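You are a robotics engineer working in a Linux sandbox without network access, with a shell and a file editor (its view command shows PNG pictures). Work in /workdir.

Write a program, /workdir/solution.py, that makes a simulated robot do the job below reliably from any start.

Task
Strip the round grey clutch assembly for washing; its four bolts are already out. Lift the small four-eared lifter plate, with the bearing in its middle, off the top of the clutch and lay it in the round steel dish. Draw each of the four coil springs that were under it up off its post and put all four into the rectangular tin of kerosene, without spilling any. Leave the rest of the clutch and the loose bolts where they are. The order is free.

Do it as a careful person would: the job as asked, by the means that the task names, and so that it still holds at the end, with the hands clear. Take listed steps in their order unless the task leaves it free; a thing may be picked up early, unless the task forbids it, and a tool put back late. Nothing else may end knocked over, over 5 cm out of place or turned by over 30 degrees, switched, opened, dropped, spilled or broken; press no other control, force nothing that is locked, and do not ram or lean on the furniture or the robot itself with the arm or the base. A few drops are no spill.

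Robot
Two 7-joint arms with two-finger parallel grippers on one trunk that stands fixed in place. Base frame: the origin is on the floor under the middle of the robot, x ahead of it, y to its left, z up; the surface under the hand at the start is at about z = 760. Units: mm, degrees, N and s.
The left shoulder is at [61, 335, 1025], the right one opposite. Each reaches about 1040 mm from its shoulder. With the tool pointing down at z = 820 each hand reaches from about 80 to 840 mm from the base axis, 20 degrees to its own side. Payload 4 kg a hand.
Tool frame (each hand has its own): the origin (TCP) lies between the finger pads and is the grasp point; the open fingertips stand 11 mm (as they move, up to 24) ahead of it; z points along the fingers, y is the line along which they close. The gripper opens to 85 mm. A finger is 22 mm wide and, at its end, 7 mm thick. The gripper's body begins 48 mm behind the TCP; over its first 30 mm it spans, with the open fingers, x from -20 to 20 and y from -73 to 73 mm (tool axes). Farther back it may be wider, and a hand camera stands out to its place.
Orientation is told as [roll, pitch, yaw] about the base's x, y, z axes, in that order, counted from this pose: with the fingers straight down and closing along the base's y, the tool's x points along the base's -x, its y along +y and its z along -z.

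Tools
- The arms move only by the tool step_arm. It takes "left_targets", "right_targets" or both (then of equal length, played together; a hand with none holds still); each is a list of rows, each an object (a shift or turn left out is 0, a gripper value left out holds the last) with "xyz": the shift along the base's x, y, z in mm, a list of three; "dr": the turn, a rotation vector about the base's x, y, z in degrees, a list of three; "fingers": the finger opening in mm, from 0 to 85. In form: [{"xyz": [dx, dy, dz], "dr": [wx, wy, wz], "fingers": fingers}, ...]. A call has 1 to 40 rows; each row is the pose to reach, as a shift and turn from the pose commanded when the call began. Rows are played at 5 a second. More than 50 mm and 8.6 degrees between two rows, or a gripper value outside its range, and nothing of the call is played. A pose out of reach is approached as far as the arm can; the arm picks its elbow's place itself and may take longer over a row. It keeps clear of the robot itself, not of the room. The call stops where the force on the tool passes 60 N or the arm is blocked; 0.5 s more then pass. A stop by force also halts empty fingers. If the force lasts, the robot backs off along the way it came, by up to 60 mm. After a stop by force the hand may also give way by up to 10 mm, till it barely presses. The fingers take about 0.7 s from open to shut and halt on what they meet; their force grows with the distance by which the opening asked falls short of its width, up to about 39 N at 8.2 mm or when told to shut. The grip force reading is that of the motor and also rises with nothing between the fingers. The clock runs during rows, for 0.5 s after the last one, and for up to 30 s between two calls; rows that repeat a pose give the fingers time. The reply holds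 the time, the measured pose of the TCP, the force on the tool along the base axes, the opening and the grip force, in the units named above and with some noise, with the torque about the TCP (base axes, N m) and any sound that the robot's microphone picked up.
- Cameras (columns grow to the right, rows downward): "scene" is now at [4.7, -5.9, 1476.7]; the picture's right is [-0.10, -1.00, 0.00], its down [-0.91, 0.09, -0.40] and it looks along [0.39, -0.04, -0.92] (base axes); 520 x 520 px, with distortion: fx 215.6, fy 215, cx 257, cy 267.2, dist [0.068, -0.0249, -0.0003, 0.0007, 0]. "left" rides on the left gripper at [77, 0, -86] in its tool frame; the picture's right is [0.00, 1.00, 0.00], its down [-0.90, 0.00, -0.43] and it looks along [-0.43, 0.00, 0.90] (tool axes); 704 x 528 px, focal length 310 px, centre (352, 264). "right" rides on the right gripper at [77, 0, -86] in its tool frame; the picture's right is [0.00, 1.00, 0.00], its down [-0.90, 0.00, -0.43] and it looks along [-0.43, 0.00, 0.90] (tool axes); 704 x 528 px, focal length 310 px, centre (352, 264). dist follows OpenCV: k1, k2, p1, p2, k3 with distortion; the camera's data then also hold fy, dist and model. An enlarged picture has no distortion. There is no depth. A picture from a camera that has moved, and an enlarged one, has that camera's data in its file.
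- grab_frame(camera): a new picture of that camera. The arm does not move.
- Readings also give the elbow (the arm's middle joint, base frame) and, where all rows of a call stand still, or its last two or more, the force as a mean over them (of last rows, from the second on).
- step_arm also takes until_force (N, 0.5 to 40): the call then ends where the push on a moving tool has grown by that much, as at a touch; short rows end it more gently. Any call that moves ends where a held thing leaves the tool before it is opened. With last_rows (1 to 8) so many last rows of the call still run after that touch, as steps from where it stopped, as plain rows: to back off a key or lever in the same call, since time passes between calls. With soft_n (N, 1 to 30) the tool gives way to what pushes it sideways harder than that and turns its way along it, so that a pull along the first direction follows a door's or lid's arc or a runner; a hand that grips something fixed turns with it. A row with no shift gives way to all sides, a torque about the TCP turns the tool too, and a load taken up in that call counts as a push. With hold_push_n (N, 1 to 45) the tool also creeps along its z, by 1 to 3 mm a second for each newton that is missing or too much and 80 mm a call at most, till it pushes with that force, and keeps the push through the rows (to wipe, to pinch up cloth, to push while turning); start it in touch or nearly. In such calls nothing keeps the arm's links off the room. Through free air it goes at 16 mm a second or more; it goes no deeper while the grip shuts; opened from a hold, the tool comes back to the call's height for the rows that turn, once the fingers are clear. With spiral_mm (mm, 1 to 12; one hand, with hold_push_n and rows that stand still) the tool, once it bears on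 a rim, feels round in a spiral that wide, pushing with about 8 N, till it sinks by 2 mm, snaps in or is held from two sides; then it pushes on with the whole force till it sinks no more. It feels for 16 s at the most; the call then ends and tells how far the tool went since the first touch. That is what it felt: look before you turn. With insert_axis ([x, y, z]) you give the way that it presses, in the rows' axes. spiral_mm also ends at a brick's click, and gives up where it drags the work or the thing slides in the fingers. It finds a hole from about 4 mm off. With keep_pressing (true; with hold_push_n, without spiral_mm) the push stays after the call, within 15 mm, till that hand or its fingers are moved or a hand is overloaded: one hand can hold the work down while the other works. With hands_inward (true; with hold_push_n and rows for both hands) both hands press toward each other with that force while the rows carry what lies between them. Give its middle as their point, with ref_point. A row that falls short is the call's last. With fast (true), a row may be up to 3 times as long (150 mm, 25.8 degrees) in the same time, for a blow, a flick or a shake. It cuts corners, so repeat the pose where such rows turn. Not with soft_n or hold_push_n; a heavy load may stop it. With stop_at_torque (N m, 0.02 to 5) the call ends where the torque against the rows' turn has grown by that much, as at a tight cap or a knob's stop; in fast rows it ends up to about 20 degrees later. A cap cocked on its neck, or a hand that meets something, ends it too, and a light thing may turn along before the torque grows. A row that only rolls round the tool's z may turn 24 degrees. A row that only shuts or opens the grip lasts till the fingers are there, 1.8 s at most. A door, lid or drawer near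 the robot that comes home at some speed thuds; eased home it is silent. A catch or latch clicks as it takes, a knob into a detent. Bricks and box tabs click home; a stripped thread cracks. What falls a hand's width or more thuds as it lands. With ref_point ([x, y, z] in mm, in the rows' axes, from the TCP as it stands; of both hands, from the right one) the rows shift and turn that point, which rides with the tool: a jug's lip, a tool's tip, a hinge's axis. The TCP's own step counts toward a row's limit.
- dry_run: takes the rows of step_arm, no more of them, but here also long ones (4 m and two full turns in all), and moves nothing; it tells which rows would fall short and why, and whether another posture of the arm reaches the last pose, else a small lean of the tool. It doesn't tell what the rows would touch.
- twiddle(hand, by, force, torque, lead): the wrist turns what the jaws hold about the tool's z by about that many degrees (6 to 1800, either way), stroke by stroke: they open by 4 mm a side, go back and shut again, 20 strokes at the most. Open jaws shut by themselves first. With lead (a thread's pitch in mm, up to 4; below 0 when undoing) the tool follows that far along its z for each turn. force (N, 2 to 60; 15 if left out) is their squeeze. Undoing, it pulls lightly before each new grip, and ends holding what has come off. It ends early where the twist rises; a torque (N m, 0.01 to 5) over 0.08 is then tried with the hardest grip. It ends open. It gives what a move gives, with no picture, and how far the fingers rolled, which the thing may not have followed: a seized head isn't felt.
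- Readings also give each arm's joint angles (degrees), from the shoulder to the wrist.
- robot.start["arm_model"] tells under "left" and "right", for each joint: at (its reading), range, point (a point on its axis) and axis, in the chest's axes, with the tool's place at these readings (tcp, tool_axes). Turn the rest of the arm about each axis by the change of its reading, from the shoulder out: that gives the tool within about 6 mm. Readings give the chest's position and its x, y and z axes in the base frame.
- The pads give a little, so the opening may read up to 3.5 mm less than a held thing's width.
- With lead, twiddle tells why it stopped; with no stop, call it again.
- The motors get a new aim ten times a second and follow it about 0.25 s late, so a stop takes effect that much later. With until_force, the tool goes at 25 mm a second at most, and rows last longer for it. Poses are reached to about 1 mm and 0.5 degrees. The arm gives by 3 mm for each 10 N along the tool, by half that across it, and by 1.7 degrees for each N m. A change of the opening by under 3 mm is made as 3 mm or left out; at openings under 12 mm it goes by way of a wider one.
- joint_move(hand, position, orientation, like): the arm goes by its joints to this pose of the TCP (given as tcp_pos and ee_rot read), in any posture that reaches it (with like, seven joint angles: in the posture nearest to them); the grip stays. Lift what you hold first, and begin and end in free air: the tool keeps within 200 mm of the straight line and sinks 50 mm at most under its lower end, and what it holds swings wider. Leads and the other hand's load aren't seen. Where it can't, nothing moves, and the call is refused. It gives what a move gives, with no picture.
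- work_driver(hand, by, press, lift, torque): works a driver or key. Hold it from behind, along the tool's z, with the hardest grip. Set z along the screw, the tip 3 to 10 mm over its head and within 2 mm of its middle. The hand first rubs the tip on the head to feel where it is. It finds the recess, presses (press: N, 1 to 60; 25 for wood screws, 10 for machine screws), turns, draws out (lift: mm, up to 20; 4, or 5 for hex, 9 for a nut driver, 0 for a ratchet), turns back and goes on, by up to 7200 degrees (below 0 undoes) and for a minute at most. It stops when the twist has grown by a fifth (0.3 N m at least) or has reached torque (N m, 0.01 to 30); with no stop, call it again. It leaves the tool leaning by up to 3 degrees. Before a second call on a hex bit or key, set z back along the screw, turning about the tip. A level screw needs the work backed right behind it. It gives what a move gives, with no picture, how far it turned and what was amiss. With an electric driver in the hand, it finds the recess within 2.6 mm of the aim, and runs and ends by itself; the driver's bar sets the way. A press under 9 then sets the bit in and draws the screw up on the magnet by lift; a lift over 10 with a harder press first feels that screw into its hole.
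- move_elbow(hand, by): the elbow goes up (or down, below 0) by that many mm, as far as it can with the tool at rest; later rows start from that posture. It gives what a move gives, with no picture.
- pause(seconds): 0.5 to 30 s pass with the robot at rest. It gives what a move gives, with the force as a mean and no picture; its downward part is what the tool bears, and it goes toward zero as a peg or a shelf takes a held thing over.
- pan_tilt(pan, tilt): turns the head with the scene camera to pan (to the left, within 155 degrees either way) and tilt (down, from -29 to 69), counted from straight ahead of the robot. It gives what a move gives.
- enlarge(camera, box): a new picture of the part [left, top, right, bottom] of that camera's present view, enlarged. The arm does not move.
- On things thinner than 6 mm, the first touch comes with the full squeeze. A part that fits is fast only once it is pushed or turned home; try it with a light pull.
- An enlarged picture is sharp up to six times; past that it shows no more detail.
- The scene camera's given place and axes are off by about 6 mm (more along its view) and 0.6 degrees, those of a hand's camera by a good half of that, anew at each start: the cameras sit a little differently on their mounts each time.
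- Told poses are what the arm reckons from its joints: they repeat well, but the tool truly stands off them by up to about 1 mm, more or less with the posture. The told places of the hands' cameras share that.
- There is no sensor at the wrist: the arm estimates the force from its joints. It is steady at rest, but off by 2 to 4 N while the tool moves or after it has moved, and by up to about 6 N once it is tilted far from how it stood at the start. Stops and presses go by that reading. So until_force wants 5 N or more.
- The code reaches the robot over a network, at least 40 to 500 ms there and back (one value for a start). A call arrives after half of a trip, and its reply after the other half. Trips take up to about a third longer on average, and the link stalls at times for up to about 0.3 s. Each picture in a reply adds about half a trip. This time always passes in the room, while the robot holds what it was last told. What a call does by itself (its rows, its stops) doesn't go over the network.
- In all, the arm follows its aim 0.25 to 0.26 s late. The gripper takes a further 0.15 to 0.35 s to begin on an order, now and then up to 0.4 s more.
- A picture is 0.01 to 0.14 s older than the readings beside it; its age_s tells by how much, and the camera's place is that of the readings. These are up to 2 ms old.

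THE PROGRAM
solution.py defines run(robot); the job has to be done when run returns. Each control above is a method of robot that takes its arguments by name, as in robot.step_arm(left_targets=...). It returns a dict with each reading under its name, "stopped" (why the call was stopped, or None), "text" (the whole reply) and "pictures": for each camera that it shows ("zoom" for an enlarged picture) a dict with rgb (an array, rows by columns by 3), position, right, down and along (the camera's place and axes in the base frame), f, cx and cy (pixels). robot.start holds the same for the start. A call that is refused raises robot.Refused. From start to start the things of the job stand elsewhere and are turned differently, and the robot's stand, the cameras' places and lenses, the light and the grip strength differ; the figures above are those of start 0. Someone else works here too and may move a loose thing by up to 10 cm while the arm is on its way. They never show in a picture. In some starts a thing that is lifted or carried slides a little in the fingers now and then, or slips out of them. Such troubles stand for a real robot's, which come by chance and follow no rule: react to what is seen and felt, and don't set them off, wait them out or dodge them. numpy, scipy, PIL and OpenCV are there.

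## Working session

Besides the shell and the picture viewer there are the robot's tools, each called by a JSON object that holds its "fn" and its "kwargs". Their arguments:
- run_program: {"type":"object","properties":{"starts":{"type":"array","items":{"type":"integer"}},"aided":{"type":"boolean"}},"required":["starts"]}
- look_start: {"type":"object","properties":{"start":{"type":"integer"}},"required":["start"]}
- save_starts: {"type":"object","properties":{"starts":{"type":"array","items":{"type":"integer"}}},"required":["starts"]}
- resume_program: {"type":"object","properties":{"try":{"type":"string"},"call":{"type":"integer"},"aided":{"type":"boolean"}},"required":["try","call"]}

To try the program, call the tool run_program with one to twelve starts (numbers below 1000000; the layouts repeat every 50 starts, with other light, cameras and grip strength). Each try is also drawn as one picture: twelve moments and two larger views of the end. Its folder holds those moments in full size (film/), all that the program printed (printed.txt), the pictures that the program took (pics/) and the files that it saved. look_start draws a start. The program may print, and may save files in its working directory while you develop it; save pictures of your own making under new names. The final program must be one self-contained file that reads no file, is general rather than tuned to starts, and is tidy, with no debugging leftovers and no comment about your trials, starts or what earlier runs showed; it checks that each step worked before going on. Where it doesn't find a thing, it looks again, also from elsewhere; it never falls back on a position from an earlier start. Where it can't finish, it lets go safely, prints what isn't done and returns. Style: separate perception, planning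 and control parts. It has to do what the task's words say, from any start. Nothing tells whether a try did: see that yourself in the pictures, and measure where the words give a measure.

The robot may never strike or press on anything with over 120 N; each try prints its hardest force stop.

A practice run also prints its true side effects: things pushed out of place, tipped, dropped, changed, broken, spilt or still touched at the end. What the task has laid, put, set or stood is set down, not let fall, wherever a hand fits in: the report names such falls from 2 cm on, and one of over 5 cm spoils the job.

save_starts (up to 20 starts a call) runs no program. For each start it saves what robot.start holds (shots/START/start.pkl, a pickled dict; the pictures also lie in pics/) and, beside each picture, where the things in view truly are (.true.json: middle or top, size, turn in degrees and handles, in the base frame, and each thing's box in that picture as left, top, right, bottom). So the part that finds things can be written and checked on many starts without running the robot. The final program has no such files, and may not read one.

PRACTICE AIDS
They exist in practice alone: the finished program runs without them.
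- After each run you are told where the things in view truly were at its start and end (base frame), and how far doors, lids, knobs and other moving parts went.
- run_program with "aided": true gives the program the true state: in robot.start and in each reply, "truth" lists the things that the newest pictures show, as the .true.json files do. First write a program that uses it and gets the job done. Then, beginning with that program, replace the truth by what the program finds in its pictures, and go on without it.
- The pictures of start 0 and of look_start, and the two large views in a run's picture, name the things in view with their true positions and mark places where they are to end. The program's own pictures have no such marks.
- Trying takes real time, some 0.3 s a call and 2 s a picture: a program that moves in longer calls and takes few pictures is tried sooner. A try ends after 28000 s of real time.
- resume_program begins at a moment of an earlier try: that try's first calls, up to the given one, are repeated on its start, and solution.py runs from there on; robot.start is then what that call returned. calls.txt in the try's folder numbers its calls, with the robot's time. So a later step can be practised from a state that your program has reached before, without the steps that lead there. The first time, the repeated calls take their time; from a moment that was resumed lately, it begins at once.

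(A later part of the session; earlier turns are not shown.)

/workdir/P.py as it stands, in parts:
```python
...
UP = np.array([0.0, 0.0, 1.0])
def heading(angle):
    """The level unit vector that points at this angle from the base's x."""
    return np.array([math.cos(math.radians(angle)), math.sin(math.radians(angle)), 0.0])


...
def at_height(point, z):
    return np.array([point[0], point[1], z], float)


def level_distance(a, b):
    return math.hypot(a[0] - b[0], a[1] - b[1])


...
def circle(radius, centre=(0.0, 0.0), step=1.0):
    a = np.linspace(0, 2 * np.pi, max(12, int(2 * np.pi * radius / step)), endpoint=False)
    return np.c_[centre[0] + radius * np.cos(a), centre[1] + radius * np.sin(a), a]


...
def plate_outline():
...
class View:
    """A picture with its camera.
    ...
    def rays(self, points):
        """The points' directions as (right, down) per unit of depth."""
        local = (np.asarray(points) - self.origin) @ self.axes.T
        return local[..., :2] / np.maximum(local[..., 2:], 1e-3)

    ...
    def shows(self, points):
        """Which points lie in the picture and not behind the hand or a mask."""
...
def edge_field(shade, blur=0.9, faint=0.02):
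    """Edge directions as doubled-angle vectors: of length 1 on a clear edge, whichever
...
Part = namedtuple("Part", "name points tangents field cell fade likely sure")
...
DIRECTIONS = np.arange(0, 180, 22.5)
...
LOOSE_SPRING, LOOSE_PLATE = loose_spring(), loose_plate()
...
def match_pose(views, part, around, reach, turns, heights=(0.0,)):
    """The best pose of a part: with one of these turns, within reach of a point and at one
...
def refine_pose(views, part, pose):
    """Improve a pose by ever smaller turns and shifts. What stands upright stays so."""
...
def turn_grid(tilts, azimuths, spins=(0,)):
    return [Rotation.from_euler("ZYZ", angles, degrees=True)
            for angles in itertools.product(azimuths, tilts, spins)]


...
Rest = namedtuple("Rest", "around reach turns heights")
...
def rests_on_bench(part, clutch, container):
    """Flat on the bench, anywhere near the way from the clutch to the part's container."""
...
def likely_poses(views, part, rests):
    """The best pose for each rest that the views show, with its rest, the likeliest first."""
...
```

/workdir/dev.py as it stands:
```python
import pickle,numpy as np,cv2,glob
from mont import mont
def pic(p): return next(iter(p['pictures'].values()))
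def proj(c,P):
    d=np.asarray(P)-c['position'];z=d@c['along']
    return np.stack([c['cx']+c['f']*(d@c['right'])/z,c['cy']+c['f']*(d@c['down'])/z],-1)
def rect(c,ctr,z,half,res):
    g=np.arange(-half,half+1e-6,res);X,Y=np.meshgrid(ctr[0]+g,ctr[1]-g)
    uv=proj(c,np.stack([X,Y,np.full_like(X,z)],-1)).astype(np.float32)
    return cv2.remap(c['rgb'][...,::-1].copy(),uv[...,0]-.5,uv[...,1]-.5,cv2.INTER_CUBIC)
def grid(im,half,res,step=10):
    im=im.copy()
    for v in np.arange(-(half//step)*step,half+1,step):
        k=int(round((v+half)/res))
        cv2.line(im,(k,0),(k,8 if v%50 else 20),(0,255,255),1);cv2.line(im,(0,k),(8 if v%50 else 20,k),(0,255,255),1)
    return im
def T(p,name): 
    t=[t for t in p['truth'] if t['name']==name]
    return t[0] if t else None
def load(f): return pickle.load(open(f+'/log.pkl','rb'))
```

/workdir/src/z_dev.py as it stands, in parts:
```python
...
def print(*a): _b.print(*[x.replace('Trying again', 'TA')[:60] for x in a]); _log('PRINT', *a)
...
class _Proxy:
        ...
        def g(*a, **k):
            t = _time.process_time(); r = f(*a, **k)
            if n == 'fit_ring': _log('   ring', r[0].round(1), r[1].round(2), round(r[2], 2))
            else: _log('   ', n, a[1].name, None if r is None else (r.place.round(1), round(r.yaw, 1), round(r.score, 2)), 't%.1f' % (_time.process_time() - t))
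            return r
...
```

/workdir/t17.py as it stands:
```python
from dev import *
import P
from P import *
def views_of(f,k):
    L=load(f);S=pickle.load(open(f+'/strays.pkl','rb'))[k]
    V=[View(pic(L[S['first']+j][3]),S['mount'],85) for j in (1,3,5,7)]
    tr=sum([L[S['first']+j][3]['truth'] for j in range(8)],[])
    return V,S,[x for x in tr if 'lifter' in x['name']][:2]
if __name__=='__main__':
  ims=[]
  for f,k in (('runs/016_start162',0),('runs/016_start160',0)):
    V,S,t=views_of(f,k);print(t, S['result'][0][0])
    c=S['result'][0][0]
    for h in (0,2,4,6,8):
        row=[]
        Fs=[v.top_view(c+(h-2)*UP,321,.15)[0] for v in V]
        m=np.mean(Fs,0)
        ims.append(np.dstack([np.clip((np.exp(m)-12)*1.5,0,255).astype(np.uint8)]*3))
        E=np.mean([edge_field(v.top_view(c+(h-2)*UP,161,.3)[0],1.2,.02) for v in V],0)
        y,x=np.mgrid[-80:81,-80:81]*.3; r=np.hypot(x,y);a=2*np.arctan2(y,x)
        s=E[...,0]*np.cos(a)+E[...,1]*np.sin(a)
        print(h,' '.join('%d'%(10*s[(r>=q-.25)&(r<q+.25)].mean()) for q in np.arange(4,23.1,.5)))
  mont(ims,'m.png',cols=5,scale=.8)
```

View /workdir/m.png

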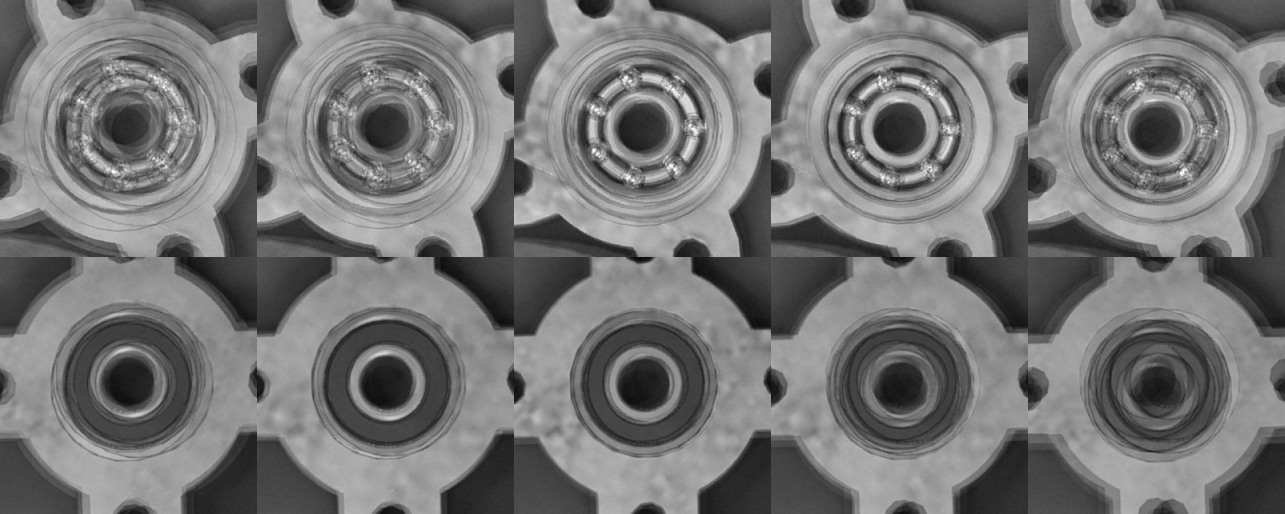

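```bash
cd /workdir && cat > t18.py <<'E'
from t17 import *
import time,sys
def flat_part(name, curves, cell=1.0):
    pts=np.vstack([np.c_[c[:,:2],np.full(len(c),z)] for z,c in curves]); n=np.concatenate([c[:,2] for z,c in curves])
    return Part(name,pts,np.c_[-np.sin(n),np.cos(n),0*n],rim_field,cell,1e3,0.0,0.6)
RINGS=np.vstack([circle(r,step=2.5) for r in (5,7.2,11.7,14)])
BEAR=flat_part('b',[(3.7,RINGS)],0.8)
TILTS=turn_grid([0],[0])+turn_grid([22],range(0,360,60))+turn_grid([40],range(0,360,36))+turn_grid([55],range(0,360,24))
if __name__=='__main__':
  for f in sorted(glob.glob('runs/01[3-6]*')):
    try: L=load(f);S=pickle.load(open(f+'/strays.pkl','rb'))
    except: continue
    S=[s for s in S if s['part']!='spring']
    if not S: continue
    done=0
    for i,(tag,cam,last,o) in enumerate(L):
        if cam!='right' or 'zoom' not in o['pictures'] or last['right_tcp_pos'][2]<1000: continue
        tr=[x for x in L[i][3].get('truth',[])+L[i-1][3].get('truth',[]) if x['name']=='clutch lifter plate']
        if not tr: continue
        c=np.array(tr[0]['centre']); v=View(pic(o),S[0]['mount'],85)
        if not v.shows(c): continue
        t=time.time()
        cl=S[0]['clutch']
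        tiles=[r.around for r in rests_on_bench(LOOSE_PLATE,cl,S[0]['dish'])]
        R=likely_poses([v],BEAR,[Rest(a+17*UP,42,TILTS,[0.]) for a in tiles])
        good=[g.score for g,_ in R if np.linalg.norm(v.rays(g.centre)-v.rays(c))*340<6]
        bad=[(round(g.score,2),(g.centre-cl)[:2].round().tolist(),round(math.degrees(math.acos(g.turn.apply(UP)[2])))) for g,_ in R if np.linalg.norm(v.rays(g.centre)-v.rays(c))*340>20]
        print(f[5:],i,(c-cl).round(),tr[0]['tilt'],'true %.2f'%max(good+[0]),'false',bad[:2],'%.1fs'%(time.time()-t))
        done+=1
        if done>=4: break
E
python3 t18.py
```

```text
013_start152 11 [  25. -132.    3.] 0 true 0.76 false [(0.86, [-41.0, 38.0], 55), (0.85, [-1.0, 38.0], 55)] 0.3s
013_start152 12 [  25. -132.    3.] 0 true 0.78 false [(0.89, [70.0, -376.0], 55), (0.88, [29.0, -247.0], 55)] 0.2s
013_start153 11 [ -88. -266.    3.] 180 true 0.81 false [(0.56, [-129.0, -346.0], 55), (0.54, [-132.0, -371.0], 55)] 0.5s
013_start154 11 [ 135. -172.    3.] 180 true 0.84 false [(0.96, [-6.0, 58.0], 55), (0.96, [41.0, -35.0], 55)] 0.3s
013_start154 12 [ 135. -172.    3.] 180 true 0.83 false [(0.96, [96.0, -391.0], 55), (0.95, [126.0, -388.0], 55)] 0.2s
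013_start154 14 [ 135. -172.    3.] 180 true 0.91 false [(0.58, [78.0, -243.0], 55), (0.52, [144.0, -198.0], 55)] 0.2s
013_start154 16 [ 135. -172.    3.] 180 true 0.86 false [(0.96, [113.0, -246.0], 55), (0.89, [120.0, -354.0], 55)] 0.2s
015_start153 11 [ -94. -262.    3.] 0 true 0.82 false [(0.56, [-52.0, -296.0], 55), (0.52, [-130.0, -348.0], 55)] 0.3s
015_start155 11 [-73. -25.   4.] 177 true 0.78 false [(0.64, [-142.0, -162.0], 55), (0.62, [1.0, -2.0], 40)] 0.2s
015_start155 24 [-73. -25.   4.] 177 true 0.76 false [(0.7, [-142.0, -138.0], 55), (0.62, [-227.0, -63.0], 55)] 0.2s
015_start155 37 [-73. -25.   4.] 177 true 0.75 false [(0.67, [-142.0, -146.0], 55), (0.65, [-229.0, -54.0], 55)] 0.2s
015_start155 50 [-73. -25.   4.] 177 true 0.78 false [(0.65, [-142.0, -143.0], 55), (0.63, [1.0, -2.0], 40)] 0.2s
015_start156 11 [-140. -243.    3.] 180 true 0.71 false [(0.71, [-234.0, -138.0], 55), (0.63, [-235.0, -214.0], 55)] 0.3s
016_start157 11 [-51. -71.   3.] 0 true 0.69 false [(0.59, [17.0, 22.0], 40), (0.56, [-117.0, 121.0], 55)] 0.2s
016_start157 12 [-51. -71.   3.] 0 true 0.78 false [(0.6, [40.0, -41.0], 55), (0.57, [17.0, -22.0], 40)] 0.2s
016_start158 11 [-17. -40.  39.] 17 true 0.58 false [(0.6, [18.0, 23.0], 40), (0.6, [-42.0, 187.0], 55)] 0.2s
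016_start158 12 [-17. -40.  39.] 17 true 0.49 false [(0.55, [38.0, -43.0], 55), (0.54, [21.0, -21.0], 40)] 0.2s
016_start158 13 [-17. -40.  39.] 17 true 0.50 false [(0.96, [-76.0, -206.0], 55), (0.96, [-138.0, -198.0], 55)] 0.3s
016_start158 14 [-17. -40.  39.] 17 true 0.54 false [(0.74, [40.0, -42.0], 55), (0.65, [-15.0, 22.0], 22)] 0.2s
016_start159 11 [-28. -73.  18.] 36 true 0.44 false [(0.62, [16.0, -18.0], 40), (0.49, [-42.0, 38.0], 55)] 0.2s
016_start159 12 [-28. -73.  18.] 36 true 0.54 false [(0.62, [16.0, -18.0], 40), (0.56, [42.0, -40.0], 55)] 0.2s
016_start159 13 [-28. -73.  18.] 36 true 0.58 false [(0.94, [-136.0, -202.0], 55), (0.91, [-134.0, -200.0], 55)] 0.3s
016_start159 14 [-28. -73.  18.] 36 true 0.00 false [(0.72, [41.0, -42.0], 55), (0.66, [38.0, 6.0], 55)] 0.2s
016_start160 11 [-65. -88.   3.] 180 true 0.70 false [(0.7, [-42.0, 38.0], 55), (0.64, [14.0, 21.0], 40)] 0.2s
016_start161 11 [  2. -37.  40.] 16 true 0.56 false [(0.61, [6.0, -2.0], 22), (0.59, [-42.0, 202.0], 55)] 0.2s
016_start161 12 [  2. -37.  40.] 16 true 0.62 false [(0.95, [30.0, -132.0], 55), (0.89, [49.0, -253.0], 55)] 0.3s
016_start161 13 [  2. -37.  40.] 16 true 0.54 false [(0.93, [-23.0, -125.0], 55), (0.57, [-39.0, -128.0], 55)] 0.3s
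016_start161 14 [  2. -37.  40.] 16 true 0.60 false [(0.65, [42.0, -39.0], 55), (0.57, [38.0, 3.0], 55)] 0.2s
016_start162 12 [ 21. -85.   3.] 0 true 0.76 false [(0.62, [188.0, -153.0], 55), (0.52, [192.0, -116.0], 55)] 0.3s
016_start162 24 [  13. -255.    3.] 0 true 0.72 false [(0.66, [-15.0, -66.0], 55), (0.52, [-52.0, -41.0], 55)] 0.3s
016_start162 37 [  18. -247.    3.] 0 true 0.79 false [(0.9, [-16.0, -30.0], 55), (0.79, [-55.0, 22.0], 55)] 0.3s
016_start162 38 [  18. -247.    3.] 0 true 0.80 false [(0.97, [10.0, -372.0], 55), (0.94, [38.0, -381.0], 55)] 0.2s
```

```bash
cd /workdir && cat > t19.py <<'E'
from t18 import *
draw0=P.draw
EVEN=[1.0]
def draw(part,turn,ray):
    points, tangents = turn.apply(part.points), turn.apply(part.tangents)
    flat, run = [(v - v[:, 2:] / ray[2] * ray) @ [1, 1j, 0] for v in (points, tangents)]
    direction = np.round(np.angle(run * 1j) / np.pi * 8).astype(int)%8
    w=np.abs(run); w=w/np.bincount(direction,w,8)[direction]**EVEN[0]
    return flat,direction,np.float32(w/w.sum())
P.draw=draw
BEAR=flat_part('b',[(3.7,RINGS)],0.8)
FULL=flat_part('f',[(2,plate_outline()[::2]),(3.7,np.vstack([circle(r,step=4) for r in (5,7.2,11.7,14)]))],1.0)
def spun(turns,step=10): return [t*Rotation.from_euler('z',s,degrees=True) for t in turns for s in np.arange(0,90,step)]
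def cases(maxn=4):
  for f in sorted(glob.glob('runs/01[3-9]*')+glob.glob('runs/02*')):
    try: L=load(f);S=pickle.load(open(f+'/strays.pkl','rb'))
    except: continue
    S=[s for s in S if s['part']!='spring']
    if not S: continue
    done=0
    for i,(tag,cam,last,o) in enumerate(L):
        if cam!='right' or 'zoom' not in o['pictures'] or last['right_tcp_pos'][2]<1000: continue
        tr=[x for x in L[i][3].get('truth',[])+L[i-1][3].get('truth',[]) if x['name']=='clutch lifter plate']
        if not tr: continue
        c=np.array(tr[0]['centre']); v=View(pic(o),S[0]['mount'],85)
        if not v.shows(c): continue
        yield f,i,v,c,tr[0]['tilt'],S[0]['clutch'],S[0]['dish']
        done+=1
        if done>=(maxn if tr[0]['tilt']%180>5 and tr[0]['tilt']<170 else 1): break
if __name__=='__main__':
  for f,i,v,c,tilt,cl,dish in cases():
    t=time.time()
    tiles=[r.around for r in rests_on_bench(LOOSE_PLATE,cl,dish)]
    out=[]
    R=likely_poses([v],BEAR,[Rest(a+17*UP,42,TILTS,[0.]) for a in tiles])
    R2=likely_poses([v],FULL,[Rest(a+17*UP,42,spun(TILTS),[0.]) for a in tiles])
    for R in (R,R2):
        good=[g.score for g,_ in R if np.linalg.norm(v.rays(g.centre)-v.rays(c))*340<6]
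        bad=[(round(g.score,2),round(math.degrees(math.acos(g.turn.apply(UP)[2])))) for g,_ in R if np.linalg.norm(v.rays(g.centre)-v.rays(c))*340>20]
        out+=['true %.2f'%max(good+[0]),'false',bad[:2]]
    print(f[5:],i,(c-cl).round()[2],tilt,*out,'%.1fs'%(time.time()-t))
E
python3 t19.py
```

```text
013_start152 11 3.0 0 true 0.77 false [(0.69, 40), (0.62, 55)] true 0.58 false [(0.54, 55), (0.37, 22)] 2.6s
013_start153 11 3.0 180 true 0.81 false [(0.39, 55), (0.27, 55)] true 0.76 false [(0.26, 55), (0.24, 55)] 2.9s
013_start154 11 3.0 180 true 0.84 false [(0.71, 55), (0.7, 55)] true 0.63 false [(0.71, 55), (0.48, 55)] 3.1s
015_start153 11 3.0 0 true 0.82 false [(0.42, 40), (0.32, 40)] true 0.79 false [(0.29, 55), (0.27, 22)] 3.0s
015_start155 11 4.0 177 true 0.78 false [(0.62, 22), (0.57, 55)] true 0.63 false [(0.54, 55), (0.38, 22)] 2.1s
015_start156 11 3.0 180 true 0.70 false [(0.42, 40), (0.33, 55)] true 0.70 false [(0.36, 55), (0.29, 55)] 2.7s
016_start157 11 3.0 0 true 0.69 false [(0.6, 55), (0.41, 55)] true 0.47 false [(0.34, 22), (0.26, 22)] 1.9s
016_start158 11 39.0 17 true 0.59 false [(0.61, 55), (0.32, 55)] true 0.44 false [(0.22, 55), (0.2, 40)] 1.9s
016_start158 12 39.0 17 true 0.51 false [(0.55, 40), (0.31, 55)] true 0.43 false [(0.28, 55), (0.27, 55)] 1.9s
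016_start158 13 39.0 17 true 0.49 false [(0.61, 55), (0.5, 55)] true 0.38 false [(0.72, 55), (0.51, 55)] 3.0s
016_start158 14 39.0 17 true 0.54 false [(0.64, 40), (0.37, 55)] true 0.45 false [(0.52, 55), (0.22, 55)] 2.0s
016_start159 11 18.0 36 true 0.40 false [(0.61, 55), (0.29, 55)] true 0.23 false [(0.38, 0), (0.24, 55)] 2.0s
016_start159 12 18.0 36 true 0.51 false [(0.62, 40), (0.29, 55)] true 0.41 false [(0.34, 55), (0.31, 55)] 2.0s
016_start159 13 18.0 36 true 0.57 false [(0.75, 55), (0.51, 55)] true 0.45 false [(0.53, 55), (0.44, 55)] 3.2s
016_start159 14 18.0 36 true 0.46 false [(0.64, 55), (0.32, 55)] true 0.36 false [(0.39, 22), (0.34, 55)] 2.0s
016_start160 11 3.0 180 true 0.71 false [(0.64, 40), (0.45, 40)] true 0.55 false [(0.36, 40), (0.24, 22)] 2.1s
016_start161 11 40.0 16 true 0.57 false [(0.64, 55), (0.3, 55)] true 0.43 false [(0.24, 55), (0.21, 55)] 1.9s
016_start161 12 40.0 16 true 0.62 false [(0.41, 55), (0.39, 55)] true 0.44 false [(0.51, 55), (0.4, 55)] 2.6s
016_start161 13 40.0 16 true 0.53 false [(0.42, 55), (0.3, 40)] true 0.42 false [(0.43, 55), (0.23, 55)] 2.4s
016_start161 14 40.0 16 true 0.61 false [(0.3, 55), (0.29, 55)] true 0.48 false [(0.29, 55), (0.24, 55)] 2.2s
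016_start162 12 3.0 0 true 0.76 false [(0.41, 55), (0.39, 55)] true 0.69 false [(0.34, 55), (0.33, 55)] 3.0s
```

```bash
cd /workdir && cat > t20.py <<'E'
from t19 import *
def draw(part,turn,ray):
    points, tangents = turn.apply(part.points), turn.apply(part.tangents)
    flat, run = [(v - v[:, 2:] / ray[2] * ray) @ [1, 1j, 0] for v in (points, tangents)]
    direction = np.round(np.angle(run * 1j) / np.pi * 8).astype(int)%8
    w=np.abs(run); w/=w.sum(); tot=np.bincount(direction,w,8)[direction]; w=w*np.minimum(1,CAP/tot)
    return flat,direction,np.float32(w)
CAP=float(sys.argv[1]) if len(sys.argv)>1 else .16
P.draw=draw
BEAR=flat_part('b',[(3.7,np.vstack([circle(r,step=3) for r in (5,7.2,11.7,14)]))],1.0)
TILTS=turn_grid([0],[0])+turn_grid([20],range(0,360,60))+turn_grid([38],range(0,360,36))+turn_grid([55],range(0,360,24))
def seek(V,site):
    out=[]
    for dx in (-30,0,30):
      for dy in (-30,0,30):
        a=at_height(site,762+25)+(dx,dy,0)
        b=match_pose(V,BEAR,a,16,TILTS,np.arange(-24,26,4.))
        near=[b.turn*Rotation.from_rotvec(n,degrees=True) for n in ((0,0,0),(12,0,0),(-12,0,0),(0,12,0),(0,-12,0))]
        g=match_pose(V,FULL,b.centre,3,spun(near,7.5),[-4,-2,0,2])
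        out.append((g,b))
    out.sort(key=lambda p:-p[0].score)
    return [(refine_pose(V,FULL,g),g,b) for g,b in out[:3]]
if __name__=='__main__':
  for f in sorted(glob.glob('runs/01[3-9]*')+glob.glob('runs/02*')):
    try: S=pickle.load(open(f+'/strays.pkl','rb'))
    except: continue
    for k,s in list(enumerate(S))[:2 if '162' not in f else 5]:
        if s['part']=='spring': continue
        V,s,tr=views_of(f,k); t=time.time()
        site=s['point']; c=None
        if tr and level_distance(tr[0]['centre'],site)<100:
            c=np.array(tr[0]['centre']); site=c+np.clip(site-c,-25,25)
        R=seek(V,site)
        ax=np.array(tr[1]['axis']) if len(tr)>1 and 'axis' in tr[1] else None
        good=[r for r in R if c is not None and np.linalg.norm(r[0].centre-c)<8]
        bad=[r for r in R if not any(r is g for g in good)]
        txt=''
        if good:
            r,g,b=good[0]; txt='true %.2f (%.2f b%.2f) err %s ang %s'%(r.score,g.score,b.score,(r.centre-c).round(), None if ax is None else round(math.degrees(math.acos(min(1,abs(r.turn.apply(UP)@ax)/np.linalg.norm(ax))))))
        print(f[5:],k,None if c is None else (c[2]-760,tr[0]['tilt']),txt,'| false',[round(r[0].score,2) for r in bad],'%.0fs'%(time.time()-t))
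E
python3 t20.py
```

```text
013_start151 0 (np.float64(18.0), 0) true 0.70 (0.70 b0.64) err [0. 2. 0.] ang 0 | false [] 2s
013_start151 1 None  | false [0.25, 0.26, 0.25] 3s
013_start152 0 (np.float64(4.0), 0) true 0.78 (0.76 b0.65) err [-1.  0.  1.] ang 0 | false [0.18, 0.18] 3s
013_start153 0 (np.float64(4.0), 180) true 0.87 (0.85 b0.88) err [-1. -0.  3.] ang 0 | false [0.2, 0.18] 3s
013_start154 0 None  | false [0.19, 0.18, 0.18] 3s
013_start154 1 None  | false [0.25, 0.28, 0.26] 3s
015_start153 0 (np.float64(4.0), 0) true 0.81 (0.78 b0.65) err [-2.  1. -1.] ang 0 | false [0.18, 0.18] 3s
015_start155 0 (np.float64(5.0), 177) true 0.78 (0.75 b0.87) err [ 1. -1.  1.] ang 3 | false [0.25, 0.2] 3s
015_start155 1 (np.float64(5.0), 177) true 0.78 (0.76 b0.86) err [ 1. -1.  1.] ang 3 | false [0.28, 0.19] 3s
015_start156 0 (np.float64(4.0), 180) true 0.89 (0.88 b0.90) err [1. 2. 3.] ang 0 | false [0.25, 0.19] 3s
016_start157 0 (np.float64(4.0), 0) true 0.80 (0.68 b0.65) err [-1.  1.  0.] ang 1 | false [0.2, 0.2] 3s
016_start158 0 None  | false [0.2, 0.2, 0.19] 2s
016_start158 1 (np.float64(40.0), 17) true 0.53 (0.43 b0.50) err [1. 4. 0.] ang 1 | false [] 2s
016_start159 0 None  | false [0.2, 0.19, 0.16] 2s
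016_start159 1 (np.float64(19.0), 36) true 0.37 (0.26 b0.41) err [2. 3. 3.] ang 2 | false [0.29, 0.25] 2s
016_start160 0 (np.float64(4.0), 180) true 0.89 (0.87 b0.89) err [-1. -1.  3.] ang 0 | false [0.21, 0.2] 2s
016_start161 0 None  | false [0.18, 0.18, 0.17] 2s
016_start161 1 (np.float64(41.0), 16) true 0.60 (0.57 b0.56) err [-2.  2.  1.] ang 2 | false [0.26, 0.26] 2s
016_start162 0 (np.float64(4.0), 0) true 0.79 (0.75 b0.64) err [1. 3. 1.] ang 0 | false [0.18, 0.19] 2s
016_start162 1 (np.float64(4.0), 0) true 0.80 (0.66 b0.61) err [1. 3. 0.] ang 0 | false [0.18, 0.18] 2s
016_start162 2 (np.float64(4.0), 0) true 0.82 (0.80 b0.63) err [1. 3. 0.] ang 0 | false [0.18, 0.18] 2s
016_start162 3 (np.float64(46.0), 0) true 0.63 (0.56 b0.71) err [2. 2. 1.] ang 3 | false [0.19, 0.16] 2s
016_start162 4 None  | false [0.26, 0.26, 0.26] 3s
```

```bash
cd /workdir && cat > t21.py <<'E'
import sys; sys.argv=sys.argv[:1]
import t20
from t20 import *
D=[(f,k)+views_of('runs/'+f,k) for f,k in (('016_start158',1),('016_start159',1),('016_start161',1),('016_start162',3),('016_start162',4),('013_start154',1),('016_start158',0))]
for blur,faint,cell,cap in ((.7,.03,1,.16),(.7,.012,1,.16),(.7,.02,.7,.16),(.7,.01,.7,.16),(.7,.02,.7,.22),(.5,.02,1,.16)):
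    fld=lambda shade,cell: (lambda field: np.array([field @ np.float32(heading(2 * d)[:2]) for d in DIRECTIONS]))(edge_field(shade,blur,faint))
    t20.BEAR=BEAR._replace(field=fld,cell=cell); t20.FULL=FULL._replace(field=fld,cell=cell); t20.CAP=cap
    out=[]
    for f,k,V,s,tr in D:
        site=s['point']; c=None
        if tr and level_distance(tr[0]['centre'],site)<100:
            c=np.array(tr[0]['centre']); site=c+np.clip(site-c,-25,25)
        R=seek(V,site)
        good=[r[0].score for r in R if c is not None and np.linalg.norm(r[0].centre-c)<8]
        bad=[r[0].score for r in R if r[0].score not in good]
        out.append('%.2f/%.2f'%(max(good+[0]),max(bad+[0])))
    print(blur,faint,cell,cap,*out)
E
python3 t21.py
```

```text
0.7 0.03 1 0.16 0.53/0.00 0.37/0.29 0.60/0.26 0.63/0.19 0.00/0.26 0.00/0.28 0.00/0.20
0.7 0.012 1 0.16 0.57/0.00 0.40/0.31 0.64/0.28 0.65/0.24 0.00/0.28 0.00/0.31 0.00/0.29
0.7 0.02 0.7 0.16 0.56/0.00 0.38/0.22 0.59/0.28 0.67/0.39 0.00/0.30 0.00/0.28 0.00/0.20
0.7 0.01 0.7 0.16 0.59/0.00 0.40/0.23 0.62/0.29 0.68/0.39 0.00/0.30 0.00/0.30 0.00/0.26
0.7 0.02 0.7 0.22 0.58/0.00 0.45/0.00 0.60/0.29 0.67/0.24 0.00/0.29 0.00/0.29 0.00/0.25
0.5 0.02 1 0.16 0.56/0.00 0.39/0.22 0.62/0.27 0.64/0.21 0.00/0.28 0.00/0.30 0.00/0.25
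```

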